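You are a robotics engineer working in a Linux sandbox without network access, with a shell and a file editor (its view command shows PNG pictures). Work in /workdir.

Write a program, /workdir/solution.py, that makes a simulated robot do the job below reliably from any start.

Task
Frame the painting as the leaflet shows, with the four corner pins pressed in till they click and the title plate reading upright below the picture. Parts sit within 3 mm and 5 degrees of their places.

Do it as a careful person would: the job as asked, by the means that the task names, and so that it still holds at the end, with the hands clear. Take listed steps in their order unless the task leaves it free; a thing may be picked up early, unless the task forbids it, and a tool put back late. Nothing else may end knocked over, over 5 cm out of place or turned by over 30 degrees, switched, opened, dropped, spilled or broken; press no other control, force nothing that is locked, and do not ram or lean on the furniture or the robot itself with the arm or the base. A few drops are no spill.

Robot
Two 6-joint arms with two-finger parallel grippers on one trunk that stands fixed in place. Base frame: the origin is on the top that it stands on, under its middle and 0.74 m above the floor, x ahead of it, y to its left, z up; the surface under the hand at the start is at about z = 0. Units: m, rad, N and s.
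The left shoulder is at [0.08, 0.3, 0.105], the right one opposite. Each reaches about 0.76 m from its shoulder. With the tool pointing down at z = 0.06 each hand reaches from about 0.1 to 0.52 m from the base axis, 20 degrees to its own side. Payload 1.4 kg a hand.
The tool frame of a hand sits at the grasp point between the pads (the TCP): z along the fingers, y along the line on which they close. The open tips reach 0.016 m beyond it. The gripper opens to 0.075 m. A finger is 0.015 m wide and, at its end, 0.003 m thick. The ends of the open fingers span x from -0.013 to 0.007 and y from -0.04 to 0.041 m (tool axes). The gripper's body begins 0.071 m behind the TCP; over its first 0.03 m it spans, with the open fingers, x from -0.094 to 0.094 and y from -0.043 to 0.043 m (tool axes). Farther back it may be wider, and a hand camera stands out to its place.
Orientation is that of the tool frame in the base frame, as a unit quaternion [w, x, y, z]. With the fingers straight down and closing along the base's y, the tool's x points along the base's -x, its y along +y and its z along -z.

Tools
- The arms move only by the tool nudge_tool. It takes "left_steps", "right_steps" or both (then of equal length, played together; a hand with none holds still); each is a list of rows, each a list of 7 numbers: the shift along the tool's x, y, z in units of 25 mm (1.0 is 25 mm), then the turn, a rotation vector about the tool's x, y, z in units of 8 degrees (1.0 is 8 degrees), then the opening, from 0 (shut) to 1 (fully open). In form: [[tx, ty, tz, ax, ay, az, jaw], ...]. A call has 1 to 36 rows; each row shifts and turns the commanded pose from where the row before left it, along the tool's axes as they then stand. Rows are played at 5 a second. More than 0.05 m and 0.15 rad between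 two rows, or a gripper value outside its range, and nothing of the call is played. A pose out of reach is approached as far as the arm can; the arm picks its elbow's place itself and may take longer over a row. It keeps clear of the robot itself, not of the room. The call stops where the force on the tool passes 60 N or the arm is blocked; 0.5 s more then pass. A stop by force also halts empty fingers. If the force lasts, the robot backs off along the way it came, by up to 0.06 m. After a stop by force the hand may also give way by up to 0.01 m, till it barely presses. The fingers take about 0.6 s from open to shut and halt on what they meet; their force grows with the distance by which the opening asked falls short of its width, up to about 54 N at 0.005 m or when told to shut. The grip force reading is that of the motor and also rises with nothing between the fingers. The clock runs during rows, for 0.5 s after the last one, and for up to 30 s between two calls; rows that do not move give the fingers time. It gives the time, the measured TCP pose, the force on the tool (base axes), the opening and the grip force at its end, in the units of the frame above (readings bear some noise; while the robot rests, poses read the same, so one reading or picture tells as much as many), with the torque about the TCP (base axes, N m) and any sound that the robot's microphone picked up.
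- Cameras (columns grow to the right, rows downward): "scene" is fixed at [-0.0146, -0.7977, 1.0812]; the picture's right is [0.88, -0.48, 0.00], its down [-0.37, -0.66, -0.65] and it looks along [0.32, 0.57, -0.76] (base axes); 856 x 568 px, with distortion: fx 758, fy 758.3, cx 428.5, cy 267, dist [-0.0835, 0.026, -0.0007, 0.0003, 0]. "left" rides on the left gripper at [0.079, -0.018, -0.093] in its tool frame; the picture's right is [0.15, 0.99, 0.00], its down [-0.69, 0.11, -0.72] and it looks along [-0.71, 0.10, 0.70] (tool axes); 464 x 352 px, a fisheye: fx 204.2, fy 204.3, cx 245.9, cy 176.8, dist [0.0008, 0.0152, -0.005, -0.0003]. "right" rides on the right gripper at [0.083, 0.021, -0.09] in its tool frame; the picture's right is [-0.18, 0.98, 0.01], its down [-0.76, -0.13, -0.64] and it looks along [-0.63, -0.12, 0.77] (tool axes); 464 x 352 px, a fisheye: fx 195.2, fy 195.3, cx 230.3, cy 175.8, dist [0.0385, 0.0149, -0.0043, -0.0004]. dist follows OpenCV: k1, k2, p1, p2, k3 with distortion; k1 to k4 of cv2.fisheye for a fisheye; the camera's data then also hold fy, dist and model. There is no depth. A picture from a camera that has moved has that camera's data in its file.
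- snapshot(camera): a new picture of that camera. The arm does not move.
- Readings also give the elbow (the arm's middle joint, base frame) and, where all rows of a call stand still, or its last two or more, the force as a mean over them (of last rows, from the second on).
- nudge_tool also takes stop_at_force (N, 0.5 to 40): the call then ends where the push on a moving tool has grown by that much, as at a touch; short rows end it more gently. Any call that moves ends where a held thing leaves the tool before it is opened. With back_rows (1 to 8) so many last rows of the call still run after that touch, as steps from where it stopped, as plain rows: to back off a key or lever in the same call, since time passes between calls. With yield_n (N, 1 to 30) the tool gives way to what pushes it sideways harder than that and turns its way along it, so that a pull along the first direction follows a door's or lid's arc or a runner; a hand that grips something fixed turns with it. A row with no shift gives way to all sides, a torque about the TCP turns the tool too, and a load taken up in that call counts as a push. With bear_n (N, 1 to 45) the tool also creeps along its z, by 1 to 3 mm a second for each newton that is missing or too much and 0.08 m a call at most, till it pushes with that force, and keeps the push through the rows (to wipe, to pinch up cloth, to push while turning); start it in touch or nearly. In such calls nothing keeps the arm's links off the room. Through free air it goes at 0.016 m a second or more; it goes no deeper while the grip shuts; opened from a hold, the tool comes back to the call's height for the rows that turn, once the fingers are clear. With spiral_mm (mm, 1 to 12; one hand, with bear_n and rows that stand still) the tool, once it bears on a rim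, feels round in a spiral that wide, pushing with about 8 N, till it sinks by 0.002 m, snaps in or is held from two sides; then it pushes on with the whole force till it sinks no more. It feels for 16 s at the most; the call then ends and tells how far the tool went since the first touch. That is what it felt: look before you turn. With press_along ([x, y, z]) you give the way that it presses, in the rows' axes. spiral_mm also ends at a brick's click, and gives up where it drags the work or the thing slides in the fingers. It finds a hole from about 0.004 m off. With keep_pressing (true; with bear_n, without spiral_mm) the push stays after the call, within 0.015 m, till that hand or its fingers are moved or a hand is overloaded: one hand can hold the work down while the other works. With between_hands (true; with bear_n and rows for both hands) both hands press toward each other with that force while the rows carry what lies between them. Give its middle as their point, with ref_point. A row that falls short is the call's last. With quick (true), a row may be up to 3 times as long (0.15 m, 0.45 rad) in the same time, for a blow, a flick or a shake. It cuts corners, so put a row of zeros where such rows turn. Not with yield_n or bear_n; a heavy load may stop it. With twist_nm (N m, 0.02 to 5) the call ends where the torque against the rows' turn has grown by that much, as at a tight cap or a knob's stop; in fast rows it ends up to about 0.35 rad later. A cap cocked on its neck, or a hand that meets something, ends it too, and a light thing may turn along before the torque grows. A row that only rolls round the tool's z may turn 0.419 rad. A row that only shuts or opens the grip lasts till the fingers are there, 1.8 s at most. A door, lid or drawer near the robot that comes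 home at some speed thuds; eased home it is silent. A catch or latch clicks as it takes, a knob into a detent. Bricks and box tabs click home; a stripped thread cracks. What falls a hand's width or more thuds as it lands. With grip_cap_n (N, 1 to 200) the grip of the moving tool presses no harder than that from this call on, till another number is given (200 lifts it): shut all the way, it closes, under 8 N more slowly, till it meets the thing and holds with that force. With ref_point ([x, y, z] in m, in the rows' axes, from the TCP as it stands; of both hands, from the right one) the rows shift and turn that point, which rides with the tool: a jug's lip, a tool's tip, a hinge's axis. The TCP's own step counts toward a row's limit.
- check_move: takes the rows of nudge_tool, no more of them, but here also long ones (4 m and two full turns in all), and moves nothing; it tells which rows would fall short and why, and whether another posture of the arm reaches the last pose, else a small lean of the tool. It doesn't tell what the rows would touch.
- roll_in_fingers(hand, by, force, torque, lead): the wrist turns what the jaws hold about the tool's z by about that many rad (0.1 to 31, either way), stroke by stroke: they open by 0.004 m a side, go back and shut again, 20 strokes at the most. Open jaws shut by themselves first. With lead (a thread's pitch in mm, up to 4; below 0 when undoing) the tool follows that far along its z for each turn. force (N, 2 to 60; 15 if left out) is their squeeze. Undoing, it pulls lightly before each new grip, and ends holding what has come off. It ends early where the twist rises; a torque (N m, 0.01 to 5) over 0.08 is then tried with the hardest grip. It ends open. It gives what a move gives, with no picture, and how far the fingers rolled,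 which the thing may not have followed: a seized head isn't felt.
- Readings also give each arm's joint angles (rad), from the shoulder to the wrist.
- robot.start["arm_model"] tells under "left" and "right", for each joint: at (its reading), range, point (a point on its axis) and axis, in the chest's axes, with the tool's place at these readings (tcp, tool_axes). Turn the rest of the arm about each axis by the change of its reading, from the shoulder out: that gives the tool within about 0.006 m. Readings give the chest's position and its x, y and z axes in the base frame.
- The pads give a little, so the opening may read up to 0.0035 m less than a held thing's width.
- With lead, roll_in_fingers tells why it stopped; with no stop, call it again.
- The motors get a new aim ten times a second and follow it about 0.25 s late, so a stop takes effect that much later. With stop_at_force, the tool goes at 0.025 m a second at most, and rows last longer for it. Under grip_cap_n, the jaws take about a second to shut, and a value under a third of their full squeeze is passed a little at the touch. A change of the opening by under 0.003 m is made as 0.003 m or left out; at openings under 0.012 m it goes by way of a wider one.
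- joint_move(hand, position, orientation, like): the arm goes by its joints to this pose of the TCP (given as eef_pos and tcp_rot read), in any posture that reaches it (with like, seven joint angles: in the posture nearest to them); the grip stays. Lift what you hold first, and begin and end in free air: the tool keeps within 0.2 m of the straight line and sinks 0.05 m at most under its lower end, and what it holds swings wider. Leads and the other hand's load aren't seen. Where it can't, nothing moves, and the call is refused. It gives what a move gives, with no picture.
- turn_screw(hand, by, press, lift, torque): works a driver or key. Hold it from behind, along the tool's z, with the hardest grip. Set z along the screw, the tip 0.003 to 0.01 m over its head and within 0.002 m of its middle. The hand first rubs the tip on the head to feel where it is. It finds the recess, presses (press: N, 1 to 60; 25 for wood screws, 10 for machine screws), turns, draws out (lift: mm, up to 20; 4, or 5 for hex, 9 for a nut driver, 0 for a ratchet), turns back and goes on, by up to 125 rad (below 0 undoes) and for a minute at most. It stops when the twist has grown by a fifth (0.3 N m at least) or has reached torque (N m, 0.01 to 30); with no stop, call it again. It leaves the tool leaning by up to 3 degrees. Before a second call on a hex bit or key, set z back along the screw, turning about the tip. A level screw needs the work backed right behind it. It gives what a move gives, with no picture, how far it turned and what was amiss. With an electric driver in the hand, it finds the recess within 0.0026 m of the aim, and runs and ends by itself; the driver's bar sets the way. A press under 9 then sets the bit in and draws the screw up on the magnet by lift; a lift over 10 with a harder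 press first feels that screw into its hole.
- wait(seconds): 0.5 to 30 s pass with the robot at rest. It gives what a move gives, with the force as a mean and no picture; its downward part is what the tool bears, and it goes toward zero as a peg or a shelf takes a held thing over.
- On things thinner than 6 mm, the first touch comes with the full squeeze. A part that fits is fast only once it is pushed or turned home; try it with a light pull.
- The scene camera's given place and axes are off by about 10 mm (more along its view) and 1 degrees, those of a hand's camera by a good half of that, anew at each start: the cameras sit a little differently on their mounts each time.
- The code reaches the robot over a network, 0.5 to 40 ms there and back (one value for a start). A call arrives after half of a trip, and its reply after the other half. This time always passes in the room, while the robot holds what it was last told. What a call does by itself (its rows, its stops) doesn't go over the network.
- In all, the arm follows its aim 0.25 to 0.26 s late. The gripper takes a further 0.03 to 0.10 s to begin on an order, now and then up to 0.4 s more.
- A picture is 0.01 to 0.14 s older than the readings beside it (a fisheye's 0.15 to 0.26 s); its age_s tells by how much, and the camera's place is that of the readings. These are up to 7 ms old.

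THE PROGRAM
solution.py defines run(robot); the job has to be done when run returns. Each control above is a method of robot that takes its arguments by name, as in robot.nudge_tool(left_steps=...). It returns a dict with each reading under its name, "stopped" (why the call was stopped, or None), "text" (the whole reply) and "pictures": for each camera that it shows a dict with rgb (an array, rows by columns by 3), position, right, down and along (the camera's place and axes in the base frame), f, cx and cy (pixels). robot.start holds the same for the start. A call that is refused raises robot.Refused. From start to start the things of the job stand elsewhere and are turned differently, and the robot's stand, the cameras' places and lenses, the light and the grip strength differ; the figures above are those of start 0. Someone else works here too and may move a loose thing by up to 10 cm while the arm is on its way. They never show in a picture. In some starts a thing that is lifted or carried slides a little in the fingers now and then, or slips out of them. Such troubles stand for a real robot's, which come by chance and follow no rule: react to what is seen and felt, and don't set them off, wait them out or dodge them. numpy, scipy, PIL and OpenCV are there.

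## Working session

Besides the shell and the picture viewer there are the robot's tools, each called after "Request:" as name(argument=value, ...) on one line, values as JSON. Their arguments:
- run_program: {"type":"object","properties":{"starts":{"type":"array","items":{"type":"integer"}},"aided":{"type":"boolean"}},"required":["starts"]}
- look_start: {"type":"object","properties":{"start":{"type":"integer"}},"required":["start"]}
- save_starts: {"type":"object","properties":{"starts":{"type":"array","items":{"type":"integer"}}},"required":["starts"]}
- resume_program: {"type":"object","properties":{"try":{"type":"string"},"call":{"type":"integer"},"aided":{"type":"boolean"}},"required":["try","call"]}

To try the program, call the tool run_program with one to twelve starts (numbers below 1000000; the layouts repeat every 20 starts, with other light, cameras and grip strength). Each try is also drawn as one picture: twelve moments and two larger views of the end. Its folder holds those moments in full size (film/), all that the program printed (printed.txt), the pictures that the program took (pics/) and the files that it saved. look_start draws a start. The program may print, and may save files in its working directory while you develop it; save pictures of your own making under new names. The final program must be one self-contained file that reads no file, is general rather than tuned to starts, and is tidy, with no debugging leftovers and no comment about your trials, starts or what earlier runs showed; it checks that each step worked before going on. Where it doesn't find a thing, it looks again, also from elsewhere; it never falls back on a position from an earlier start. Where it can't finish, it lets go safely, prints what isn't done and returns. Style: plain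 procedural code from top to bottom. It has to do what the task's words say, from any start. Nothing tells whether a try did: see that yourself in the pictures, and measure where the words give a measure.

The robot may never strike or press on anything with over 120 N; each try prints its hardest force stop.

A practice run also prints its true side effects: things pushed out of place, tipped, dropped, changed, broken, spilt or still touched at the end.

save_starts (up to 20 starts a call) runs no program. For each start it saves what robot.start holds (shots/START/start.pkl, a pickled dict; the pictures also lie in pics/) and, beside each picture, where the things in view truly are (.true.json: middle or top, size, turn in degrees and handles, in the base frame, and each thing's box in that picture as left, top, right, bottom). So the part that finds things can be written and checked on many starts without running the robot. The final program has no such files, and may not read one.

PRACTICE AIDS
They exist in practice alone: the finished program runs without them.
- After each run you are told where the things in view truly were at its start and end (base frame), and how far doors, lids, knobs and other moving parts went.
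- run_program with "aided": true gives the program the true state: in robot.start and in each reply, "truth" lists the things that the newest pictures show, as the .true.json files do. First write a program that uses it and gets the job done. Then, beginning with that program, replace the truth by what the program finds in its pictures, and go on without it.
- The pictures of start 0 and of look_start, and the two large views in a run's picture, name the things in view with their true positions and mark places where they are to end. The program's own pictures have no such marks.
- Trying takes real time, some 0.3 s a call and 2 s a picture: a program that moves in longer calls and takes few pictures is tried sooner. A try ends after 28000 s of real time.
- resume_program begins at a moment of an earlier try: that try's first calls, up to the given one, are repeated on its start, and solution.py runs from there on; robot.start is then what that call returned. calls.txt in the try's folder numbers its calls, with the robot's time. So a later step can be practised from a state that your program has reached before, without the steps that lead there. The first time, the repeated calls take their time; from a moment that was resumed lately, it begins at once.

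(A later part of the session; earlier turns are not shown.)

```bash
cd /workdir && cat src/72_handling.py
```

```text
# ---------------------------------------------------------------- taking and carrying

def hover(job, arm, hand, jaw=None):
    """Go to just above a pose of the hand, with the other arm out of the way, and take a picture."""
    park(job, other(job, arm))
    travel(job, arm, joints_for(arm, raised(hand, HOVER)), jaw)
    return look(job, arm.name)


def lower(job, arm, hand, tolerance=0.0012):
    """Come down from above to a pose, correcting on the way. Tells whether nothing held the hand up short of it."""
    free = arm.force[2]
    for height in (0.02, 0.008):
        if arm.force[2] < free + 8:
            glide(job, arm, raised(hand, height), 0.006)
    steer(job, arm, np.zeros(3), hand[:3, 3], tolerance, 5)
    return arm.force[2] < free + 6 or (hand_now(arm) - hand)[2, 3] < 0.002


def rise(job, arm, back=(0, 0, 0), height=HOVER):
    """Draw back from a touch, then go straight up."""
    start = frame(back) @ hand_now(arm)
    play(job, arm, [joints_for(arm, start)] * 2 + line(arm, start, raised(start, height + 0.005), 0.006))


def widest_opening(job, part, hold, hand, most=0.026):
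    """How far the fingers can open round a part without touching anything else."""
    things = clutter(job, part) + furniture(job)
    for opening in hold.width + np.arange(most, 0.008, -0.003):
        room = min(finger_room(hold.arm, raised(hand, up), opening, things) for up in (0, 0.01, 0.02))
        if room > 0.003 and finger_room(hold.arm, hand, opening, floors(job)) > 0:
            return opening
    return hold.width + 0.008


def take(job, part, move):
    """Pick a part up, after a last look at it from just above. Tells whether it is in the hand."""
    hold, arm = move.hold, move.hold.arm
    planned = move.start @ hold.hand
    pinch = inv(part.pose) @ planned
    if not find_again(job, part, hover(job, arm, planned, FULL_OPENING)):
        return False
    off = inv(planned) @ part.pose @ pinch
    say("take", part.name, arm.name, "score", round(part.score, 2), mm(off), "cost", round(move.cost, 1), planned[:3, 2].round(2))  #DEBUG
    if norm(off[:3, 3]) > (0.07 if part.creep.any() else 0.009) or norm(rotvec(off)) > 0.2:
        return False
    set_jaw(job, arm, widest_opening(job, part, hold, part.pose @ pinch))
    advance(part, job.time + 10)
    hand = part.pose @ pinch
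    if part.creep.any() and strain(job, hold, hand @ inv(hold.hand), things_near(job, part, hand)) == np.inf:
        return False
    blocked = not lower(job, arm, raised(hand, -0.0015 * (len(part.missed) % 3))) and (hand_now(arm) - hand)[2, 3] > 0.002
    if part.creep.any():
        pause(job, arm, part.time - job.time - 0.5)
    say("  down", mm(inv(hand_now(arm)) @ hand), round(arm.force[2]), blocked, end="")  #DEBUG
    if not blocked:
        set_jaw(job, arm, 0.0)
    off = inv(hand_now(arm)) @ hand
    say("  opening", arm.opening, round(hold.width, 4), mm(off))  #DEBUG
    if blocked or not -0.004 < arm.opening - hold.width < 0.0015:
        part.missed.append(hold.width)
        set_jaw(job, arm, arm.opening if blocked else max(arm.opening, hold.width) + 0.008)
        rise(job, arm)
        return False
    arm.held, part.hold, part.seat, part.missed, part.creep = part, hold, None, [], np.zeros(3)
    part.grip = frame(off[:3, 3] * [1, 0, 1], rot(rotvec(off) * [0, 1, 0])) @ inv(hold.hand)
    rise(job, arm)
    return True


def check_grip(job, arm, view):
    """Make sure that the part is still held, and see whether it has slid in the fingers."""
    still_held(arm)
    part, hand = arm.held, view.pose @ inv(arm.mount)
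    if part.is_rail:
        pivot, leeway = hand @ frame(axes=part.grip[:3, :3]), (6, 1, 2, 0.2, 2, 0.7)
    else:
        pivot, leeway = hand, (3, 0.7, 1.5, 0.5, 3, 1)
    pose, score = locate(job, part, [view], hand @ part.grip, pivot, leeway, 10)
    if score < 0.55 and not part.is_rail:
        farther = locate(job, part, [view], hand @ part.grip, pivot, (8, 0.7, 4, 0.5, 15, 1), 25)
        pose, score = farther if farther[1] > score + 0.15 else (pose, score)
    slip = inv(hand) @ pose @ inv(part.grip)
    say("  in hand", round(score, 2), mm(slip), arm.opening)  #DEBUG
    keep("hand", job, part, view)  #DEBUG
    if score > 0.35:
        trust = 1.0 if norm(slip[:3, 3]) > 0.004 or norm(rotvec(slip)) > 2.5 * DEG else 0.4
        part.grip = frame(trust * slip[:3, 3], rot(trust * rotvec(slip))) @ part.grip


def bring(job, arm, goal):
    """Carry the held part to just above a pose given in the painting's frame."""
    for _ in range(3):
        planned = job.painting @ goal @ inv(arm.held.grip)
        view = hover(job, arm, planned)
        follow_painting(job, view)
        check_grip(job, arm, view)
        if norm((job.painting @ goal @ inv(arm.held.grip) - planned)[:3, 3]) < 0.012:
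            return view
    raise Trouble("the painting or the part in the hand keeps moving")


def let_go(job, arm, extra=0.01):
    part = arm.held
    part.pose, part.grip, arm.held = hand_now(arm) @ part.grip, None, None
    set_jaw(job, arm, arm.opening + extra)


def lay_down(job, arm, pose):
    """Lay the held part down at a free place."""
    check_grip(job, arm, hover(job, arm, pose @ inv(arm.held.grip)))
    lower(job, arm, raised(pose, 0.001) @ inv(arm.held.grip), 0.002)
    let_go(job, arm)
    rise(job, arm)


def empty_hands(job):
    """Lay down whatever is held."""
    for arm in job.arms:
        part = arm.held
        if part is not None:
            rise(job, arm, height=0.02)
            hold = SimpleNamespace(arm=arm, hand=inv(part.grip), width=part.hold.width, cost=0.0)
            move = detour(job, part, [(0.0, hold, None), (1.0, part.hold, None)], [])
            if move is None:
                raise Trouble(f"there is no place to lay the {part.name} down")
            lay_down(job, arm, move.goal)


def slide(job, arm, way, target):
    """Move the hand in a direction till it is level with a point, or till something holds it back by a few newtons."""
    for stroke in range(6):
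        short = (target - hand_now(arm)[:3, 3]) @ way
        if short > 0.0005:
            shift(job, arm, way * (min(0.7 * short + 0.0005, 0.0025) if stroke else short), 0.0015)


def poke_pose(job, spot, way):
    """The arm whose shut fingertips best push on a spot in a level direction, with its poses before and at the touch."""
    best, things = (np.inf, None, None, None), [thing for thing in clutter(job) + floors(job) if distance_to(thing, spot) < 0.2]
    for arm, yaw, lean, side in product(job.arms, range(0, 360, 15), range(-40, 41, 10), range(-30, 31, 15)):
        hand = flat(*spot, math.atan2(way[1], way[0]) + yaw * DEG) @ turn(y=lean * DEG) @ turn(x=side * DEG) @ DOWN
        balls = moved(hand, hand_balls(0))
        ahead, height = (balls[:, :3] - spot) @ way + balls[:, 3], balls[:, 2] - spot[2]
        tip, flank = ahead[height < 0.006].max(), ahead[height < 0.016].max()
        hold = SimpleNamespace(arm=arm, hand=frame(-way * (flank + 0.008)) @ hand, width=0.0, cost=400 * (flank - tip))
        cost = strain(job, hold, frame(), things, best[0])
        if cost < best[0]:
            best = cost, arm, hold.hand, frame(-way * (tip + flank) / 2) @ hand
    return best[1:]


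def poke(job, spot, way, distance):
    """Push lightly on a spot with the shut fingertips; spot and direction are in the painting's frame. Tells whether a hand could."""
    arm, start, touch = poke_pose(job, put(job.painting, spot), job.painting[:3, :3] @ way)
    if arm is None:
        return False
    start, end = inv(job.painting) @ start, put(inv(job.painting), touch[:3, 3]) + np.multiply(way, distance)
    follow_painting(job, hover(job, arm, job.painting @ start, 0.0))
    free = lower(job, arm, job.painting @ start)
    if free:
        slide(job, arm, job.painting[:3, :3] @ way, put(job.painting, end))
    say("  poke", arm.name, start[:3, 2].round(2), start[:3, 0].round(2), ((put(inv(job.painting), hand_now(arm)[:3, 3]) - end) * 1000).round(1), arm.force)  #DEBUG
    rise(job, arm, job.painting[:3, :3] @ way * -0.006 * free)
    return free


def draw(job, part, way, distance):
    """Move a laid rail sideways with the inside of one finger. The direction is in the painting's frame."""
    holds = [hold for hold in holds_for(job, part) if abs(hold.hand[0, 3]) < 0.08]
    for _, hold, start in ways_to_take(job, part, job.painting @ raised(part.seat, 0.003), holds)[:1]:
        hand = inv(job.painting) @ frame((part.pose - start)[:3, 3] * [1, 1, 0]) @ start @ hold.hand
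        follow_painting(job, hover(job, hold.arm, job.painting @ hand, hold.width + 0.014))
        hand, way = job.painting @ hand, job.painting[:3, :3] @ way
        free = lower(job, hold.arm, hand)
        if free:
            slide(job, hold.arm, way, hand[:3, 3] + way * (0.007 + distance))
        say("  draw", part.name, hold.arm.name, round(distance, 4), ((hand_now(hold.arm) - hand)[:3, 3] @ job.painting[:3, :3] * 1000).round(1))  #DEBUG
        rise(job, hold.arm, -0.006 * way * free)


def jostle(job, part):
    """Push a part that the fingers cannot get round toward more open ground and into easier reach."""
    balls, things = moved(part.pose, part_balls(job, part)), clutter(job, part) + furniture(job)
    part.missed = []

    def cost(stroke):
        after = moved(frame(0.025 * stroke[1]), balls)
        reach = min(norm(after[:, :2].mean(0) - arm.base[:2]) for arm in job.arms)
        return job.dice.uniform(0, 0.005) + max(reach, 0.42) - min(gap(after, things), 0.025)

    strokes = [(ball, rot(UP * angle * DEG)[:, 0]) for ball in balls[::1 + len(balls) // 6] for angle in range(0, 360, 30)]
    for ball, way in sorted(strokes, key=cost):
        spot = np.r_[ball[:2], put(part.pose, part.middle)[2] - 0.003] - way * ball[3]
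        track = np.c_[np.linspace(spot - 0.012 * way, spot + 0.022 * way, 9), np.full(9, 0.004)]
        if gap(track, things) > 0.002 and poke(job, put(inv(job.painting), spot), way @ job.painting[:3, :3], 0.025):
            return
    raise Trouble(f"the {part.name} lies where no hand can get at it")


def handiest(job, parts, goals_for):
    """The part that is easiest to bring to one of its goals. Where those found nearby are awkward, the others are looked for afar."""
    for rounds in (1, 4):
        find_all(job, parts, rounds)
        known = [part for part in parts if part.pose is not None]
        costs = [handiness(job, part, goals_for(part)) + part.tries for part in known]
        if min(costs, default=99) < 20:
            break
    return known[np.argmin(costs)]


def fetch(job, parts, goals_for):
    """Get one of the parts into a hand, held so that it can be put at one of its goals. Returns the arm and that goal.

    goals_for(part) lists the goals in the painting's frame. Where need be, the part is laid down and taken anew.
    """
    part, detours = None, 0
    for attempt in range(10):
        if attempt % 3 == 0 or part.pose is None:
            part = handiest(job, parts, goals_for)
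        part.tries += 1
        if not inspect(job, part):
            continue
        move, last = next_move(job, part, [job.painting @ goal for goal in goals_for(part)], detours)
        say("plan", part.name, put(inv(job.board), part.pose[:3, 3]).round(3), move and (round(move.cost, 1), last))  #DEBUG
        if move is None or len(part.missed) > 3:
            jostle(job, part)
        elif take(job, part, move):
            if last:
                return move.hold.arm, inv(job.painting) @ move.goal
            lay_down(job, move.hold.arm, move.goal)
            detours += 1
    raise Trouble(f"the {parts[0].name} could not be picked up")
```

```bash
cd /workdir && cat src/70_grasps.py
```

```text
# ---------------------------------------------------------------- choosing how to hold a part

HOVER = 0.035


def holds_for(job, part):
    """All ways to hold a part: the arm, the hand's pose in the part's frame, the width between the pads and a cost."""
    if part.kind in job.holds:
        return job.holds[part.kind]
    if part.is_rail:
        places = np.r_[np.arange(-0.075, 0.08, 0.025), -part.span - 0.02, part.span + 0.02]
        pinches = [(frame((x, 0, 0)) @ turn(x=roll), width, 8 * abs(x) + 3 * (abs(x) > 0.1) + roll) for x in places
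                   for roll, width in ((0, 2 * RAIL_HALF), (np.pi / 2, RAIL_HEIGHT))]
    elif part.kind == "pin":
        end_to_end = frame(part.boxes.mean((0, 1)) * 2 - part.middle) @ turn(x=np.pi / 2)
        pinches = [(frame(), 2 * HEAD[0][0], 0.0), (frame(UP * 0.6 * SHAFT[-1][1] - part.middle), 2 * SHAFT[0][0], 3.0)]
        pinches += [(end_to_end @ frame((x, 0, 0)), HEAD[-1][1] - SHAFT[-1][1], 3.0 + 300 * abs(x)) for x in (0, -0.003, 0.003)]
    else:
        body = frame(UP * PLATE[2] / 2 - part.middle)
        pinches = [(body, 2 * PLATE[1], 0.0), (body @ turn(z=np.pi / 2), 2 * PLATE[0], 1.0), (body @ turn(x=np.pi / 2), PLATE[2], 1.0)]
    holds, body = job.holds.setdefault(part.kind, []), [block(frame(), *box * job.scale) for box in part.boxes[:1]]
    for arm, (pinch, width, cost), lean, flip, depth in product(job.arms, pinches, range(0, 360, 9), (0, np.pi), (0.004, 0.002, 0.0)):
        hand = frame(part.middle) @ pinch
        hand = frame(hand[:3, 3] * job.scale, hand[:3, :3]) @ turn(y=lean * DEG) @ turn(z=flip) @ DOWN @ frame(UP * depth)
        room = gap(moved(hand, hand_shape(arm, 0)[-15:]), [block(frame(), part.points.min(0), part.points.max(0))])
        if room > 0.02 and gap(moved(hand, hand_balls(width * job.scale)), body) > -0.001:
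            holds.append(SimpleNamespace(arm=arm, hand=hand, width=width * job.scale, cost=cost + 100 * (0.004 - depth) + 0.02 / room))
    return holds


def finger_room(arm, hand, opening, things):
    """The hand's room from obstacles, allowing for more doubt farther from the fingertips."""
    shape = hand_shape(arm, min(opening, FULL_OPENING))
    return gap(moved(hand, np.c_[shape[:, :3], shape[:, 3] - 0.04 * shape[:, 2]]), things)


def strain(job, hold, pose, things, worst=np.inf):
    """How awkward it is to use a hold on a part at this pose; infinite where it cannot be done or exceeds the worst."""
    arm, hand = hold.arm, pose @ hold.hand
    cost = hold.cost + 3 * (1 + hand[2, 2])
    if hand[2, 2] > -0.5 or abs(hand[2, 1]) > 0.6 or cost > worst:
        return np.inf
    joints, above = joints_for(arm, hand), joints_for(arm, raised(hand, HOVER))
    ease = min(slack(arm, joints), slack(arm, above))
    cost += 0.1 / max(ease, 0.01) + 5 * max(0, 0.9 - joints[2])
    if ease < 0.07 or cost > worst:
        return np.inf
    room = min(finger_room(arm, hand, hold.width + 0.008, things), finger_room(arm, hand, hold.width, things))
    if room < 0.001 or any(elbow_room(job, arm, each, hold.width + 0.008, alone=True) < 0.004 for each in (joints, above)):
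        return np.inf
    return cost + 0.003 / room + 3 * abs(hand[2, 1])


def alike(part, pose):
    """The poses in which a part looks the same as in this one."""
    return [pose @ turn(z=angle) for angle in np.arange(0, 2 * np.pi, 2 * np.pi / dict(pin=24, plate=1).get(part.kind, 2))]


def rolled(part, pose):
    """The poses that a lying part may have once the fingers have shut on it: they square a rail, and a pin is round."""
    if part.kind == "pin" and abs(pose[2, 2]) > 0.8:
        return alike(part, pose)
    if part.kind == "pin":
        return [pose @ turn(z=math.atan2(pose[2, 1], pose[2, 0]) + angle * DEG) for angle in (0, -15, 15, -30, 30)]
    if part.is_rail:
        return [pose @ frame(part.middle) @ turn(x=-wrapped(math.atan2(pose[2, 1], pose[2, 2]), np.pi / 2)) @ frame(-part.middle)]
    return [pose]


def easiest(job, holds, poses, things, worst=np.inf):
    """For each hold that can be used at one of the poses: its least strain, the hold and that pose."""
    options = []
    for hold in holds:
        best = worst, None
        for pose in poses:
            cost = strain(job, hold, pose, things, best[0])
            if cost < best[0]:
                best = cost, pose
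        options += [(best[0], hold, best[1])] * (best[1] is not None)
    return sorted(options, key=lambda option: option[0])


def things_near(job, part, pose):
    return [thing for thing in clutter(job, part) + floors(job) if distance_to(thing, pose[:3, 3]) < 0.25]


def ways_to_set(job, part, holds, goals, things, worst=np.inf):
    """The holds that suit one of the goals; a rail that is set down at a slant must also be in reach once it is level."""
    options = easiest(job, holds, goals, things, worst)
    if part.is_rail:
        options = [(max(cost, strain(job, hold, rolled(part, goal)[0], [])), hold, goal) for cost, hold, goal in options]
    return [option for option in options if option[0] < worst]


def best_move(job, part, takes, goals):
    """The cheapest of the ways to take a part that also lets it be set down at one of the goals, or None."""
    move, things = None, things_near(job, part, goals[0])
    for cost, hold, start in takes:
        for more, _, goal in ways_to_set(job, part, [hold], goals, things, move.cost - cost if move else np.inf):
            move = SimpleNamespace(cost=cost + more, hold=hold, start=start, goal=goal)
    return move


def ways_to_take(job, part, pose, holds):
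    """The holds by which a lying part can be taken, tipping it a little if need be. Those like one that missed count as worse."""
    poses, things = rolled(part, pose), things_near(job, part, pose)
    ways = easiest(job, holds, poses, things)
    if part.kind != "pin" and not (ways and ways[0][0] < 7):
        ways = easiest(job, holds, [raised(poses[0] @ frame(part.middle) @ turn(x=angle * DEG) @ frame(-part.middle), 0.00015 * abs(angle))
                                    for angle in (0, -12, 12, -24, 24)], things)
    return sorted([(cost + 1.5 * part.missed.count(hold.width), hold, start) for cost, hold, start in ways], key=lambda way: way[0])


def resting_places(job, part):
    """Poses, drawn at random, in which the part could lie on the board or the table well clear of everything."""
    balls, things = part_balls(job, part), clutter(job, part) + furniture(job) + [block(job.painting, *np.outer((-1, 1), np.r_[MOUNT + 0.01, 0.05]))]
    for x, y, yaw in job.dice.uniform([-0.4, -0.3, -np.pi], [0.5, 0.14, np.pi], (4000, 3)):
        level = flat(x, y, 0, yaw)
        ends = put(level, grid((np.abs(balls[:, :3]).max(), 0), 0.005)[0])
        if within(ends, BOARD * job.scale - 0.02).mean() > 0.8 or not within(ends, BOARD * job.scale + 0.025).any():
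            pose = lying(job, part, job.board @ level, job.dice.choice([-np.pi / 2, 0, np.pi / 2]) * (part.kind == "plate"))
            if gap(moved(pose, balls), things) > 0.025 and put(job.board, ends)[:, 0].min() > 0.14:
                yield pose


def detour(job, part, takes, at_goal):
    """A move that lays the part down where it can be taken better, or None. at_goal lists the holds that suit its seat.

    A pin is safest on the table with its head toward the board, whose edge stops it should it creep; one that did goes on the board.
    """
    best = None
    for pose, _ in zip(resting_places(job, part), range(120)):
        onward, things = 25 + 5 * abs(pose[2, 2] - 1), things_near(job, part, pose)
        for cost, hold, _ in at_goal:
            onward = min([onward] + [cost + more for more, _, _ in easiest(job, [hold], rolled(part, pose), things, onward - cost)])
        if part.kind == "pin":
            here, ahead = within(put(inv(job.board) @ pose, [0 * UP, 0.15 * UP]), BOARD * job.scale)
            onward += (6 * (not here) if part.restless else 2 * here) + 1.5 * (not ahead)
        move = best_move(job, part, takes, rolled(part, pose)) if best is None or onward < best.cost else None
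        if move and (best is None or 0.6 * move.cost + onward < best.cost):
            best, best.cost = move, 0.6 * move.cost + onward
    return best


def handiness(job, part, goals):
    """A rough cost of getting the part to one of the goals, which are given in the painting's frame."""
    takes = ways_to_take(job, part, part.pose, holds_for(job, part))
    move = best_move(job, part, takes, [job.painting @ goal for goal in goals])
    return min(move.cost if move else 99, 7 + takes[0][0] if takes else 99)


def next_move(job, part, goals, detours):
    """The move that best brings the part on toward one of the goals, or None, and whether it ends there."""
    holds = holds_for(job, part)
    takes = ways_to_take(job, part, part.pose, holds)
    direct = best_move(job, part, takes, goals)
    if not takes or direct and direct.cost < 6 + 3 * detours:
        return direct, True
    other_way = detour(job, part, takes, ways_to_set(job, part, holds, goals, things_near(job, part, goals[0])))
    if direct and (other_way is None or direct.cost < other_way.cost + 2 + 3 * detours):
        return direct, True
    return other_way, False
```

```bash
cd /workdir && cat src/00_head.py src/20_room.py src/30_motion.py
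```

```text
"""Frame the painting: long rails, short rails, four corner pins, then the title plate."""
import math
from functools import lru_cache
from itertools import product
from types import SimpleNamespace

import cv2
import numpy as np
from scipy.spatial.distance import cdist
from scipy.spatial.transform import Rotation

DEG = np.pi / 180
UP = np.array([0.0, 0.0, 1.0])
DOWN = np.diag([-1.0, 1.0, -1.0, 1.0])
FULL_OPENING = 0.075


# The kit's sizes at scale 1 (m); the scale is measured. Heights count from the top of the painting's mount.
KIT = [("long rail", "long", 2), ("short rail", "short", 2), ("title plate", "plate", 1), ("corner pin", "pin", 4)]
CANVAS = np.array([0.119, 0.089])
CANVAS_TOP = 0.0038
MOUNT = np.array([0.142, 0.112])
CORNER = np.array([0.132, 0.102])
BOARD = np.array([0.438, 0.164])
BOARD_TOP, TABLE_TOP = -0.009, -0.013
HOLE_RADIUS = 0.0035
SIGNS = [(-1, -1), (1, -1), (1, 1), (-1, 1)]
RAIL_HALF, RAIL_HEIGHT, NOTCH_HALF, OVERHANG, INLAY = 0.012, 0.018, 0.0125, 0.028, 0.0086
HEAD = [(0.0081, 0.0), (0.0081, 0.0098), (0.0063, 0.0129)]
SHAFT = [(0.0026, 0.0), (0.0026, -0.0212), (0.0015, -0.0224)]
PLATE, TITLE = np.array([0.035, 0.008, 0.008]), "FAR TREES"
PEG, PEG_PLACE, PEG_HOLE = [(0.0022, 0.0), (0.0022, -0.008), (0.0015, -0.009)], 0.024, 0.0027
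FIXTURES = [((-0.142, -0.112, -0.02), (0.142, 0.112, 0.0)), ((-0.119, -0.089, -0.02), (0.119, 0.089, CANVAS_TOP)),
            ((-0.424, -0.012, -0.02), (-0.35, 0.012, 0.005)), ((0.3585, -0.115, -0.02), (0.3875, 0.115, 0.02))]
HOLDER_HOLES = np.array([(0.373, y, 0.0195) for y in (-0.09, -0.03, 0.03, 0.09)])
# A finger's sections: distance behind the tip, near and far edge along the hand's x, thickness.
FINGERTIP_AS_SEEN = [(0.001, 0.0062, -0.0047, 0.0026), (0.031, 0.007, -0.029, 0.0076)]
FINGER_SECTIONS = [(0.0, 0.005, -0.005, 0.003), (0.003, 0.007, -0.008, 0.003), (0.008, 0.007, -0.012, 0.005),
                   (0.014, 0.007, -0.017, 0.006), (0.022, 0.007, -0.023, 0.008), (0.034, 0.007, -0.033, 0.012),
                   (0.05, 0.007, -0.05, 0.019), (0.07, 0.007, -0.085, 0.025), (0.085, 0.007, -0.093, 0.025)]
# ---------------------------------------------------------------- keeping clear of things

def block(pose, low, high):
    """An obstacle: a box between two corners given in the pose's frame."""
    low, high = np.array(low, float), np.array(high, float)
    return inv(pose @ frame((low + high) / 2)), (high - low) / 2


def distance_to(obstacle, points):
    over = np.abs(put(obstacle[0], points)) - obstacle[1]
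    return norm(np.maximum(over, 0)) + np.minimum(over.max(-1), 0)


def gap(balls, obstacles):
    """The least room between balls (x, y, z, radius) and obstacles."""
    return min([(distance_to(o, balls[:, :3]) - balls[:, 3]).min() for o in obstacles], default=1.0)


def moved(pose, balls):
    return np.c_[put(pose, balls[:, :3]), balls[:, 3]]


@lru_cache
def hand_balls(opening):
    """Fingers and gripper body as balls in the hand's frame, whose origin lies between the fingertips."""
    balls = []
    for back, near, far, thick in FINGER_SECTIONS:
        for x, side in product(np.linspace(near - thick / 2, far + thick / 2, 4), (-1, 1)):
            balls.append([x, side * (opening + thick) / 2, -max(back, thick / 2, -1.1 * x), thick / 2])
    balls += [[x, y, -0.105, 0.014] for x in (-0.005, -0.043, -0.081) for y in (-0.03, 0.0, 0.03)]
    balls += [[-0.044, 0, -back, 0.032] for back in (0.13, 0.17)]
    return np.array(balls)


def hand_shape(arm, opening):
    camera = put(arm.mount, (0, 0, -0.016))
    stalk = np.linspace(camera, [-0.044, 0, -0.135], 5)[1:4]
    return np.vstack([hand_balls(round(opening, 3)), np.c_[stalk, [0.008] * 3], np.r_[camera, 0.017]])


def link_balls(arm, joints):
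    shoulder, elbow, pitch, wrist = put(arm.stand, links_of(arm, joints + arm.offset))
    motor = wrist + 0.045 * rot([0, 0, joints[0]]) @ rot([0, joints[1:4].sum(), 0])[:, 0]
    centres = np.vstack([np.linspace(shoulder, elbow, 6), np.linspace(elbow, pitch, 6)[1:], wrist, motor])
    return np.c_[centres, np.full(len(centres), 0.04)]


def leaflet(job):
    return block(job.site @ frame((0, 0.17, TABLE_TOP)) @ turn(x=-35 * DEG), (-0.211, 0, 0), (0.211, 0.025, 0.33))


def furniture(job):
    """What stands about and has to be given a wide berth: leaflet, walls, shelves, the robot's mast and the arms' feet."""
    things = [leaflet(job),
              block(flat(*job.site[:3, 3], -np.pi / 2), (-2, 0.37, -1), (2, 1, 1)),
              block(job.site, (-1, -0.3, -1), (-0.62, 1, 1)),
              block(frame(), (-1, -2, -1), (-0.11, 2, 1)),
              block(frame(), (-0.2, -0.085, -0.1), (0.085, 0.085, 0.9))]
    return things + [block(frame(arm.base), (-0.085, -0.075, -0.2), (0.077, 0.075, 0.02)) for arm in job.arms]


def fixtures(job):
    """The painting and the two holder blocks on the board."""
    return [block(pose, np.multiply(low, job.scale), np.multiply(high, job.scale))
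            for pose, (low, high) in zip([job.painting] * 2 + [job.board] * 2, FIXTURES)]


def floors(job):
    return [block(job.board, np.r_[-BOARD, -0.1] * job.scale, np.r_[BOARD, BOARD_TOP] * job.scale),
            block(job.board, (-2, -2, -0.5), (2, 2, TABLE_TOP * job.scale))]


def clutter(job, but=None):
    """Fixtures, a margin over the canvas, and all parts that lie somewhere."""
    lying = [part for part in job.parts if part is not but and part.pose is not None and part.grip is None]
    canvas = block(job.painting, np.r_[-CANVAS, 0] * job.scale, np.r_[CANVAS, CANVAS_TOP + 0.0018] * job.scale)
    return fixtures(job) + [canvas] + [block(part.pose, low * job.scale, high * job.scale)
                                       for part in lying for low, high in part.boxes]


def part_balls(job, part):
    """A part as balls in its own frame."""
    balls = []
    for low, high in part.boxes:
        radius = np.sort(high - low)[1] / 2
        inset = np.minimum(radius, (high - low) / 2)
        count = 2 + int(norm(high - low - 2 * inset) / max(radius, 0.006))
        balls += [[*centre, radius] for centre in np.linspace(low + inset, high - inset, count)]
    return np.array(balls) * job.scale


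def other(job, arm):
    return job.arms[arm is job.arms[0]]


def elbow_room(job, arm, joints, opening, load=None, alone=False):
    """The room that the arm and its load have from the furniture and from the robot itself."""
    shape = hand_shape(arm, opening) if load is None else np.vstack([hand_shape(arm, opening), load])
    hand, links = moved(hand_of(arm, joints), shape), link_balls(arm, joints)
    mate = other(job, arm)
    theirs = np.vstack([link_balls(mate, mate.joints), moved(hand_now(mate), hand_shape(mate, mate.jaw)[::-3])])
    mine = np.vstack([hand, links[4:]])
    apart = [(cdist(a[:, :3], b[:, :3]) - a[:, 3, None] - b[:, 3]).min() for a, b in ((mine, theirs), (hand, links[:6]))]
    return min(gap(mine, furniture(job)), 1.0 if alone else apart[0] - 0.015, apart[1] - 0.022)


def load_of(job, arm):
    return None if arm.held is None else moved(arm.held.grip, part_balls(job, arm.held))


# ---------------------------------------------------------------- moving

SETTLING_ROWS = 2
STIFFNESS = np.array([400, 400, 300, 13, 13, 13])  # N m / rad, of the joints


class Trouble(Exception):
    """A step did not work out."""


def hand_now(arm):
    return hand_of(arm, arm.joints)


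def take_readings(job, reply):
    job.time = reply["time_s"]
    job.clicks += any(sound in str(reply.get("heard")) for sound in ("snap", "click"))
    for arm in job.arms:
        arm.joints = arm.zero + arm.sense * np.array(reply[arm.name + "_joint angles"])[USED_JOINTS]
        arm.opening = reply[arm.name + "_opening"]
        arm.force = np.array(reply.get(arm.name + "_mean force", reply[arm.name + "_wrist_force"]))


def play(job, arm, path, jaw=None):
    """Command a list of postures, one a row, and let the arm come to rest. Returns the reply, with "cut" set if it ended early."""
    arm.jaw = min(max(arm.jaw if jaw is None else jaw, 0.0), FULL_OPENING)
    rows = []
    for joints in [*path] + [path[-1]] * SETTLING_ROWS:
        goal = tool_of(arm, joints)
        shift, spin = (goal - arm.aim)[:3, 3], rotvec(inv(arm.aim) @ goal)
        count = 1 + int(max(norm(shift) / 0.045, norm(spin) / 0.14))
        for i in range(count):
            axes = arm.aim[:3, :3] @ rot(spin * i / count)
            rows.append(np.r_[shift @ axes / count / 0.025, spin / count / (8 * DEG), arm.jaw / FULL_OPENING].tolist())
        arm.aim = goal
    for first in range(0, len(rows), 36):
        reply = job.robot.nudge_tool(**{arm.name + "_steps": rows[first:first + 36]})
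        take_readings(job, reply)
        reply["cut"] = bool(reply["stopped"]) or "out of reach" in reply["text"]
        if reply["cut"]:
            arm.aim = tool_of(arm, arm.joints)
            arm.opening *= "left the tool" not in str(reply["stopped"])
            break
    return reply


def still_held(arm):
    part = arm.held
    if part is not None and arm.opening < 0.003:
        part.pose = part.grip = arm.held = None
        raise Trouble(f"the {part.name} slipped out of the fingers")


def aimed(arm):
    return joints_of(arm, arm.aim)


def set_jaw(job, arm, opening):
    play(job, arm, [aimed(arm)], opening)


def pause(job, arm, seconds):
    play(job, arm, [aimed(arm)] * max(1, round(5 * seconds) - 5))


def line(arm, start, goal, step=0.012):
    """Postures along a straight line between two poses of the hand."""
    spin = rotvec(inv(start) @ goal)
    count = 1 + int(max(norm((goal - start)[:3, 3]), 0.15 * norm(spin)) / step)
    return [joints_for(arm, frame(start[:3, 3] * (1 - t) + goal[:3, 3] * t, start[:3, :3] @ rot(spin * t)))
            for t in np.linspace(0, 1, count + 1)[1:]]


def glide(job, arm, goal, step=0.012):
    """Move the hand in a straight line from where it truly is, allowing for the lag by which it trails its command."""
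    lag = aimed(arm) - arm.joints
    return play(job, arm, [joints + lag for joints in line(arm, hand_now(arm), goal, step)])


def shift(job, arm, by, step=0.012):
    """Move the hand's command by a vector without turning it."""
    start = hand_of(arm, aimed(arm))
    return play(job, arm, line(arm, start, frame(by) @ start, step))


def steer(job, arm, point, target, tolerance, tries):
    """Bring a point of the hand to a target in free air, by the readings. Tells whether it got there."""
    for attempt in range(tries + 1):
        miss = target - put(hand_now(arm), point)
        if norm(miss * [1, 1, 0.7]) < tolerance:
            return True
        if attempt == tries or arm.force[2] > 11:
            return False
        shift(job, arm, miss * (0.5 if attempt else 0.8), 0.006)


def swing(arm, start, goal, arch):
    """Postures eased from one to another, with the shoulder lifting the hand by an arch on the way."""
    a, b = tool_of(arm, start), tool_of(arm, goal)
    turning = max(norm(rotvec(inv(a) @ b)), np.abs(goal - start).max(), 2 * arch)
    count = 2 + int(max(norm((a - b)[:3, 3]) / 0.028, turning / 0.09))
    t = (1 - np.cos(np.linspace(0, np.pi, count + 1)[1:, None])) / 2
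    path = start + (goal - start) * t
    path[:, 1] -= arch * 2 * np.sqrt(t * (1 - t))[:, 0]
    return list(np.clip(path, arm.low + 0.02, arm.high - 0.02))


def is_free(job, arm, path):
    """Whether a path keeps a safe distance from everything; near its ends, as much as they do."""
    load, things = load_of(job, arm), clutter(job) + floors(job)
    opening = max(arm.jaw, arm.opening)
    shape = hand_shape(arm, opening) if load is None else np.vstack([hand_shape(arm, opening), load])

    def room(joints):
        return np.array([gap(moved(hand_of(arm, joints), shape), things), elbow_room(job, arm, joints, opening, load)])

    ends = [(joints, room(joints) - 0.004) for joints in (path[0], path[-1])]
    return all((room(joints) >= np.min([[0.025] * 2] + [had + 0.03 * np.abs(joints - end).max() for end, had in ends], axis=0)).all()
               for joints in path[2::4] + path[::4] + path[1::2])


def posture(arm, bearing, radius, height, lean=0.0, roll=0.0):
    """Joints that put the fingertips at a bearing and radius from the arm's foot, leaning outward."""
    return joints_for(arm, flat(*arm.base[:2], height, bearing) @ frame((radius, 0, 0)) @ turn(y=-lean) @ turn(z=roll) @ DOWN)


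def find_way(job, arm, goal):
    """A path through free air to a posture, or None."""
    start = aimed(arm)
    for attempt in range(150):
        stops = [start, goal]
        for share in ([], [0.5], [0.0, 1.0])[(attempt > 3) + (attempt > 50)]:
            near = start + (goal - start) * share
            via = posture(arm, near[0], *job.dice.uniform([0.25, 0.1, 0.1], [0.42, 0.18, 0.4]), near[5])
            stops.insert(-1, np.clip(via + job.dice.normal(size=6) * [0.25, 0, 0, 0, 0.2, 0.6], arm.low + 0.05, arm.high - 0.05))
        path = [joints for a, b in zip(stops, stops[1:]) for joints in swing(arm, a, b, 0.1 * (attempt % 4))]
        if is_free(job, arm, [start] + path):
            return path + [goal]
    return None


def follow(job, arm, path, jaw=None):
    """Go along a path. The fingers close on the way, or open at its end as far as there is room."""
    if path is None:
        raise Trouble(f"the {arm.name} arm has no free way")
    jaw = arm.jaw if jaw is None else jaw
    reply = play(job, arm, path, min(jaw, arm.jaw))
    if reply["cut"]:
        still_held(arm)
        arm.snags.append(path[-1])
        play(job, arm, path[np.argmin(norm(path - arm.joints))::-1][1:] or path[:1])
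        raise Trouble(f"the {arm.name} arm was held up: {reply['stopped'] or 'out of reach'}")
    # Rows are relative, so the tracked command would drift from the robot's if the readings did not pull it back.
    arm.aim = tool_of(arm, 0.7 * path[-1] + 0.3 * arm.joints)
    for opening in np.arange(jaw, arm.jaw + 0.003, -0.01):
        if elbow_room(job, arm, arm.joints, opening, alone=True) > 0:
            return set_jaw(job, arm, opening)


def travel(job, arm, goal, jaw=None):
    follow(job, arm, find_way(job, arm, goal), jaw)


def park(job, arm):
    goal = posture(arm, arm.side * 25 * DEG, 0.27, 0.16, 0.25)
    if np.abs(goal - arm.joints).max() > 0.05:
        travel(job, arm, goal)
```

```bash
cd /workdir && cat src/80_rails.py src/90_run.py
```

```text
# ---------------------------------------------------------------- the rails

SHY = 0.012


def seat_of(job, kind, side):
    """A rail's place in the painting's frame, on the side where x or y has the given sign."""
    return flat(0, side * CORNER[1] * job.scale, 0, 0) if kind == "long" else flat(side * CORNER[0] * job.scale, 0, 0, np.pi / 2)


def misses(job, part):
    """How far a laid rail's two holes are from their places, in the painting's frame."""
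    return holes_of(job, part, inv(job.painting) @ part.pose) - holes_of(job, part, part.seat)


def see_rail(job, part):
    """Measure by its holes how a rail lies at its seat. Returns how far they are from their places."""
    guesses = holes_of(job, part, job.painting @ part.seat)
    views = views_of_painting(job, guesses, 0.16)
    keep("rail", job, part, views)  #DEBUG
    if part.kind == "long":
        part.pose, score = locate(job, part, views, job.painting @ part.seat, job.painting @ part.seat, (4, 3, 0.05, 0.05, 0.03, 1), 8)
        found = score > 0.45
    else:
        (a, first), (b, second) = (find_hole(views, frame(guess, job.painting[:3, :3]) @ frame((0, -0.006, 0.005)),
                                             HOLE_RADIUS * job.scale, (0.01, 0.018, 0.008)) for guess in guesses)
        along = unit(b - a)
        across = unit(np.cross(UP, along))
        found = min(first, second) >= 2 and abs(norm(b - a) - 2 * part.span * job.scale) < 0.003
        if found:
            part.pose = frame((a + b) / 2, np.c_[along, across, np.cross(along, across)]) @ frame(-UP * RAIL_HEIGHT * job.scale)
    say("  see", part.name, found, (misses(job, part) * 1000).round(1).tolist()); truth(job, "")  #DEBUG
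    if not found:
        raise Trouble(f"the {part.name} does not lie as it should")
    return misses(job, part)


def clear_the_way(job, doubt=0.08):
    """Lay aside what lies where the frame is to be, the uppermost first, and stop pins that creep away.

    Pins may have moved since they were seen, so those within a distance of the frame are looked at anew.
    """
    def room(part):
        reach = (CORNER + OVERHANG) * job.scale + 0.012
        return gap(moved(part.pose, part_balls(job, part)), [block(job.painting, (-reach[0], -reach[1] - 0.025, -0.03), (*reach, 0.05))])

    def must_move(part):
        return room(part) < 0 or part.creep.any() and off_the_board(job, part)

    pins = [part for part in job.parts if part.kind == "pin"]
    for part in pins:
        if part.pose is None or (room(part) < doubt or part.restless) and not inspect(job, part):
            find_all(job, pins, 2)
            if part.pose is not None:
                inspect(job, part)
    for _ in range(12):
        loose = [part for part in job.parts if part.pose is not None and part.seat is None]
        in_the_way = [part for part in loose if must_move(part)]
        if not in_the_way:
            return
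        part = max(in_the_way, key=lambda part: part.restless + put(part.pose, part.middle)[2])
        if inspect(job, part) and must_move(part):
            holds = holds_for(job, part)
            move = detour(job, part, ways_to_take(job, part, part.pose, holds), [(0.0, hold, None) for hold in holds[::5]])
            say("clear", part.name, put(inv(job.board), part.pose[:3, 3]).round(3), move and round(move.cost, 1))  #DEBUG
            if move is None or len(part.missed) > 3:
                jostle(job, part)
            elif take(job, part, move):
                lay_down(job, move.hold.arm, move.goal)


def lay_long_rail(job, part, side):
    """Set a long rail down beside the raised canvas and draw it against it with the outer finger."""
    seat = seat_of(job, "long", side)
    arm, goal = fetch(job, [part], lambda part: alike(part, frame((0, side * 0.005, 0.0015)) @ seat))
    bring(job, arm, goal)
    hand, inward = job.painting @ goal @ inv(part.grip), -side * job.painting[:3, 1]
    lower(job, arm, hand)
    let_go(job, arm, 0.005)
    part.pose, part.seat = job.painting @ seat, seat
    slide(job, arm, UP, hand[:3, 3] + 0.001 * UP)
    slide(job, arm, inward, hand[:3, 3] + 0.009 * inward)
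    rise(job, arm, -0.003 * inward)


def push_along(job, part, way, distance):
    """Push a laid rail lengthwise by its end. The direction is in the painting's frame."""
    ends = put(inv(job.painting) @ part.pose, np.outer((-1, 1), (part.span + OVERHANG, 0, 0)) * job.scale)
    poke(job, np.r_[ends[np.argmin(ends @ way), :2], 0.011], way, distance)


def line_up(job, part, side, lapped):
    """Check that a laid long rail lies along the canvas, and draw or push it there where it is a little off and not yet lapped."""
    for attempt in range(7):
        x, y, _ = see_rail(job, part).T
        if abs(x[0]) > 0.016 or np.abs(y).max() > 0.008:
            break
        if abs(x[0]) > (0.006 if lapped else 0.0017 + 0.0005 * attempt):
            push_along(job, part, (-np.sign(x[0]), 0, 0), abs(x[0]) + 0.0008)
        elif (side * y).min() < -0.002:
            draw(job, part, (0, side, 0), 0.002 - (side * y).min())
        elif (side * y).max() > (0.0025 if lapped else 0.0015):
            draw(job, part, (0, -side, 0), 0.002 + (side * y).mean())
        else:
            return
    raise Trouble(f"the {part.name} does not lie along the canvas")


def lap(job, arm, goal, side):
    """Work the held short rail into the long rails' notches: its inner edge dips in first and sweeps them into line."""
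    part, out = arm.held, side * job.painting[:3, 0]
    notches = [side * misses(job, rail)[:, 0].mean() for rail in job.parts if rail.kind == "long"]
    level = frame(axes=(turn(y=side * 16 * DEG) @ goal)[:3, :3])

    def hand(outward, depth, roll):
        place = side * (CORNER[0] * job.scale + outward), -SHY, (RAIL_HEIGHT + RAIL_HALF * math.sin(roll * DEG)) * job.scale - depth
        return job.painting @ frame(place) @ turn(y=-side * roll * DEG) @ level @ inv(part.grip)

    def rep(tag): say("  ", tag, ((put(inv(job.painting) @ hand_now(arm), part.grip[:3, 3]) - (side * CORNER[0] * job.scale, 0, 0)) * 1000).round(1), arm.force[2], end="")  #DEBUG
    lower(job, arm, hand(max(notches) + 0.006, 0.003, 16), 0.0009)
    rep("lowered")  #DEBUG
    swept = hand(min(notches) - 0.003, 0.003, 16)
    slide(job, arm, -out, swept[:3, 3])
    rep("swept")  #DEBUG
    glide(job, arm, frame(out * ((hand_now(arm) - swept)[:3, 3] @ out)) @ hand(min(notches) - 0.007, 0.007, 0), 0.003)
    rep("down")  #DEBUG
    slide(job, arm, out, hand(0.0025, 0.007, 0)[:3, 3])
    rep("back")  #DEBUG


def lay_short_rail(job, side):
    """Lap a short rail a little shy of its place, then push it along by its end till it drops flush."""
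    seat = seat_of(job, "short", side)
    loose = [part for part in job.parts if part.kind == "short" and not part.done]
    dipped = frame(seat[:3, 3] + (side * 0.004, -SHY, RAIL_HEIGHT * job.scale)) @ turn(y=-side * 16 * DEG) @ turn(z=np.pi / 2)
    arm, goal = fetch(job, loose, lambda part: alike(part, dipped))
    part = arm.held
    bring(job, arm, goal)
    lap(job, arm, goal, side)
    let_go(job, arm)
    rise(job, arm)
    part.seat = seat
    return part


def settle(job, part, side, top, bottom):
    """Coax a lapped short rail down flush: push it along, draw the top rail in under it, or draw it off the canvas's edge."""
    pokes = draws = outward = 0
    while True:
        x, y, z = see_rail(job, part).T
        if z.mean() < 0.0011 and z.max() < 0.002:
            for rail, place in ((bottom, x[0]), (top, x[1])):
                rail.pose = frame(job.painting[:3, 0] * (place - misses(job, rail)[0, 0])) @ rail.pose
            return
        if z.mean() > 0.0105 or y.mean() > 0.006 or pokes + draws > 5 or outward > 1:
            raise Trouble(f"the {part.name} does not drop into the notches")
        if z.max() < 0.0055:
            draw(job, part, (side, 0, 0), 0.0015)
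            outward += 1
        elif z[0] < 0.0055 and pokes > draws:
            draw(job, top, (0, -1, 0), 0.002 + misses(job, top)[:, 1].mean())
            draws += 1
        else:
            push_along(job, part, (0, 1, 0), 0.0017 - y.mean() + 0.0007 * pokes)
            pokes += 1


def build_frame(job, top, bottom):
    """Lay the long rails, then the short ones. Rails that were laid before are checked, and done again where they have shifted."""
    short_rails = [part for part in job.parts if part.kind == "short"]
    for part in short_rails:
        if not (part.done and top.done and bottom.done):
            part.seat, part.done = None, False
    for part, side in ((top, 1), (bottom, -1)):
        clear_the_way(job)
        if not part.done:
            lay_long_rail(job, part, side)
        part.done = False
        line_up(job, part, side, any(rail.done for rail in short_rails))
        part.done = True
    for side in (1, -1):
        clear_the_way(job)
        part = next((part for part in short_rails if part.done and side * part.seat[0, 3] > 0), None) or lay_short_rail(job, side)
        part.done = False
        settle(job, part, side, top, bottom)
        part.done = True


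# ---------------------------------------------------------------- the job

def persist(job, step, *arguments):
    """Do a step, and where it goes wrong lay down what is held and begin it again."""
    for tries_left in range(8, -1, -1):
        try:
            empty_hands(job)
            return step(job, *arguments)
        except Trouble as trouble:
            say("TROUBLE", trouble)  #DEBUG
            if not tries_left:
                raise
        finally:  #DEBUG
            mark(job, step.__name__)  #DEBUG


def withdraw(job):
    """Take both hands, open, clear of the work."""
    for arm in job.arms:
        park(job, arm)
        set_jaw(job, arm, FULL_OPENING)


def frame_painting(job):
    find_painting(job)
    persist(job, calibrate)
    persist(job, find_all, job.parts, 1)
    covered = any(within(put(inv(job.painting) @ part.pose, part.points), MOUNT).any() for part in job.parts if part.pose is not None)
    persist(job, clear_the_way, np.inf)
    if covered:
        persist(job, calibrate)
    persist(job, build_frame, *persist(job, sort_long_rails))
    for sign in sorted(SIGNS):
        persist(job, set_pin, sign)
    persist(job, set_plate)


def run(robot):
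    job = make_job(robot)
    try:
        frame_painting(job)
    except (Trouble, robot.Refused) as trouble:
        print(f"Stopped because {trouble}. Not in place: {', '.join(part.name for part in job.parts if not part.done)}.")
    try:
        persist(job, withdraw)
    except (Trouble, robot.Refused) as trouble:
        print(f"The hands are not clear because {trouble}.")
```

```bash
cd /workdir && cat src/62_looks.py
```

```text
def find_all(job, parts, rounds=4):
    """Look round, ever more widely, till all the parts are found. In the end, one of them will do."""
    missing = [part for part in parts if part.pose is None]
    sides = job.arms[1:] if all(part.kind == "pin" for part in missing) else job.arms[::-1]
    searches = [(sides, NEAR), (sides, FAR), (job.arms, NEAR), (job.arms, FAR)]
    for arms, patches in searches[:rounds]:
        if any(part.pose is None for part in parts):
            find_parts(job, look_round(job, arms, patches), missing)
    if rounds == len(searches) and all(part.pose is None for part in parts):
        raise Trouble(f"the {parts[0].name} was not found")


def refind(job, part, view, any_way_up):
    """Refine a part's pose in a fresh view, or search the view for it where it has moved. Tells whether it was found."""
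    slanting, grazing = on_the_frame(job, part, part.pose), 1 - from_above(view.pose[:3, 3], part.pose[:3, 3])
    if part.is_rail:
        leeway = (5, 5, 4, 10, 2, 2) if slanting else (5, 5, 1.5, 0.5, 1.5, 4)
    else:
        leeway = (2, 5, 0.8 + 2 * grazing, 0.1, 1, 5) if part.kind == "pin" else (2.5, 2.5, 0.8 + 2 * grazing, 1.5, 2, 3)
    pose, part.score = with_title(job, part, *locate(job, part, [view], part.pose, level_frame(part, part.pose), leeway, 8), view)
    if part.kind == "pin" and part.score < 0.75:
        guesses = [frame(part.pose[:3, 2] * [along, along, 0]) @ part.pose for along in (-0.012, 0, 0.008, 0.016, 0.024, 0.032)]
        pose, part.score = max((locate(job, part, [view], guess, level_frame(part, guess), (4, *leeway[1:]), 8) for guess in guesses), key=lambda found: found[1])
    if any_way_up and (slanting or not part.is_rail):
        pose, part.score = max((pose, 0.9 * part.score), identify(job, [view], part, level_frame(part, part.pose)), key=lambda found: found[1])
    keep("again", job, part, view)  #DEBUG
    if part.score < ENOUGH[part.kind] - max(0.12 * (part.seat is not None), 0.3 * grazing * (not part.is_rail)) or is_taken(job, part, pose):
        say("  not at its place", part.name, round(part.score, 2))  #DEBUG
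        part.pose, part.seat, part.creep = None, None, np.zeros(3)
        find_parts(job, [view], [part])
        return part.pose is not None
    if part.is_rail and not slanting:
        resting = lying(job, part, level_frame(part, pose), round(math.atan2(pose[2, 1], pose[2, 2]) / (np.pi / 2)) * np.pi / 2)
        if norm(holes_of(job, part, resting) - holes_of(job, part, pose)).max() < 0.006:
            pose, _ = locate(job, part, [view], resting, level_frame(part, resting), (3, 2, 0.05, 0.05, 0.03, 1), 3)
    part.pose = pose
    return True


def advance(part, time):
    """Put a creeping part where it will be at a time."""
    part.pose, part.time = frame(part.creep * min(time - part.time, 60)) @ part.pose, time


def off_the_board(job, part):
    return not within(put(inv(job.board), part.pose[:3, 3]), BOARD * job.scale)


def find_again(job, part, view, thoroughly=False):
    """Bring a part and what it lies next to up to date by the newest view. A pin is watched to see whether it creeps."""
    if distance_to(fixtures(job)[0], part.pose[:3, 3]) < 0.06 and in_sight(view, put(job.painting, job.spots * job.scale)).sum() > 100:
        follow_painting(job, view)
    if distance_to(fixtures(job)[-1], part.pose[:3, 3]) < 0.08:
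        follow_board(job, view)
    advance(part, job.time)
    expected = part.pose
    if not refind(job, part, view, thoroughly):
        return False
    if part.kind == "pin" and (part.creep.any() or norm((part.pose - expected)[:2, 3]) > 0.006 or thoroughly and off_the_board(job, part)):
        before, then = part.pose, job.time
        pause(job, view.arm, 4)
        view = look(job, view.arm.name)
        advance(part, job.time)
        if not refind(job, part, view, False):
            return False
        way = (part.pose - before)[:3, 3] * [1, 1, 0]
        part.creep = way / (job.time - then) * (norm(way) > 0.0013)
        part.restless |= part.creep.any() and off_the_board(job, part)
        say("  creep", (way * 1000).round(1), round(job.time - then, 1))  #DEBUG
    return True


def nearer_arm_first(job, point):
    return sorted(job.arms, key=lambda arm: norm(arm.base - point))


def close_look(job, points, distance, liking=from_above, height=0.05):
    """A view of the points by the nearer arm that is free and can take one, or None."""
    for arm in nearer_arm_first(job, points[0]):
        if arm.held is None:
            if other(job, arm).held is None:
                park(job, other(job, arm))
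            view = go_and_look(job, arm, points, distance, liking, height)
            if view is not None:
                return view
    return None


def inspect(job, part):
    """Take a close look at a lying part, and at the plate's face. Returns the view if the part was found in it."""
    for _ in range(2):
        advance(part, job.time)
        points = put(part.pose, np.vstack([part.middle, part.points[::5]]) * job.scale)
        facing = unit(1.2 * UP + part.pose[:3, 2] * (part.kind == "plate"))
        view = close_look(job, points, 0.17 if part.is_rail else 0.15, lambda eye, target: unit(eye - target) @ facing)
        if view is None or not find_again(job, part, view, True):
            return None
        if part.kind != "plate" or ink_on(job, part.pose, view, PLATE[:2]) is not None:
            break
    return view


def views_of_painting(job, marks, distance):
    """Views tied to the canvas that show each of the marks on the frame from two well separated sides."""
    views, rings = [], np.vstack([rim(mark, 0.012, count=12)[:, :3] for mark in marks])
    points = np.vstack([marks.mean(0), rings, put(job.painting, grid(CANVAS * job.scale * 0.7, 0.07).reshape(-1, 3))])

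    def liking(eye, target):
        apart = [norm(unit(eye - mark) - unit(view.pose[:3, 3] - mark)) for view in views for mark in marks]
        return 0.5 * min(apart + [0.8]) + min(unit(eye - marks)[:, 2].min(), 0.65)

    for _ in range(4):
        view = close_look(job, points, distance, liking)
        if view is not None and (anchor if views else follow_painting)(job, view):
            views.append(view)
        if np.min(sum(in_sight(view, rings).reshape(len(marks), -1).all(1) for view in views)) >= 2:
            break
    if not views:
        raise Trouble("the painting is out of sight")
    return views


def sort_long_rails(job):
    """Returns the plain long rail and the one that is drilled for the plate."""
    rails = [part for part in job.parts if part.kind == "long"]
    for part in rails:
        find_all(job, [part])
        view = inspect(job, part)
        if view is None:
            raise Trouble(f"the {part.name} has gone from its place")
        places = grid((0.006, 0.003), 0.001).reshape(-1, 3) + UP * RAIL_HEIGHT * job.scale
        part.drilled = sum(darkness(view, part.pose, places + (x * job.scale, 0, 0), PEG_HOLE) for x in (-PEG_PLACE, PEG_PLACE)).max()
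    say("drilled", [round(part.drilled, 2) for part in rails])  #DEBUG
    return sorted(rails, key=lambda part: part.drilled)
```

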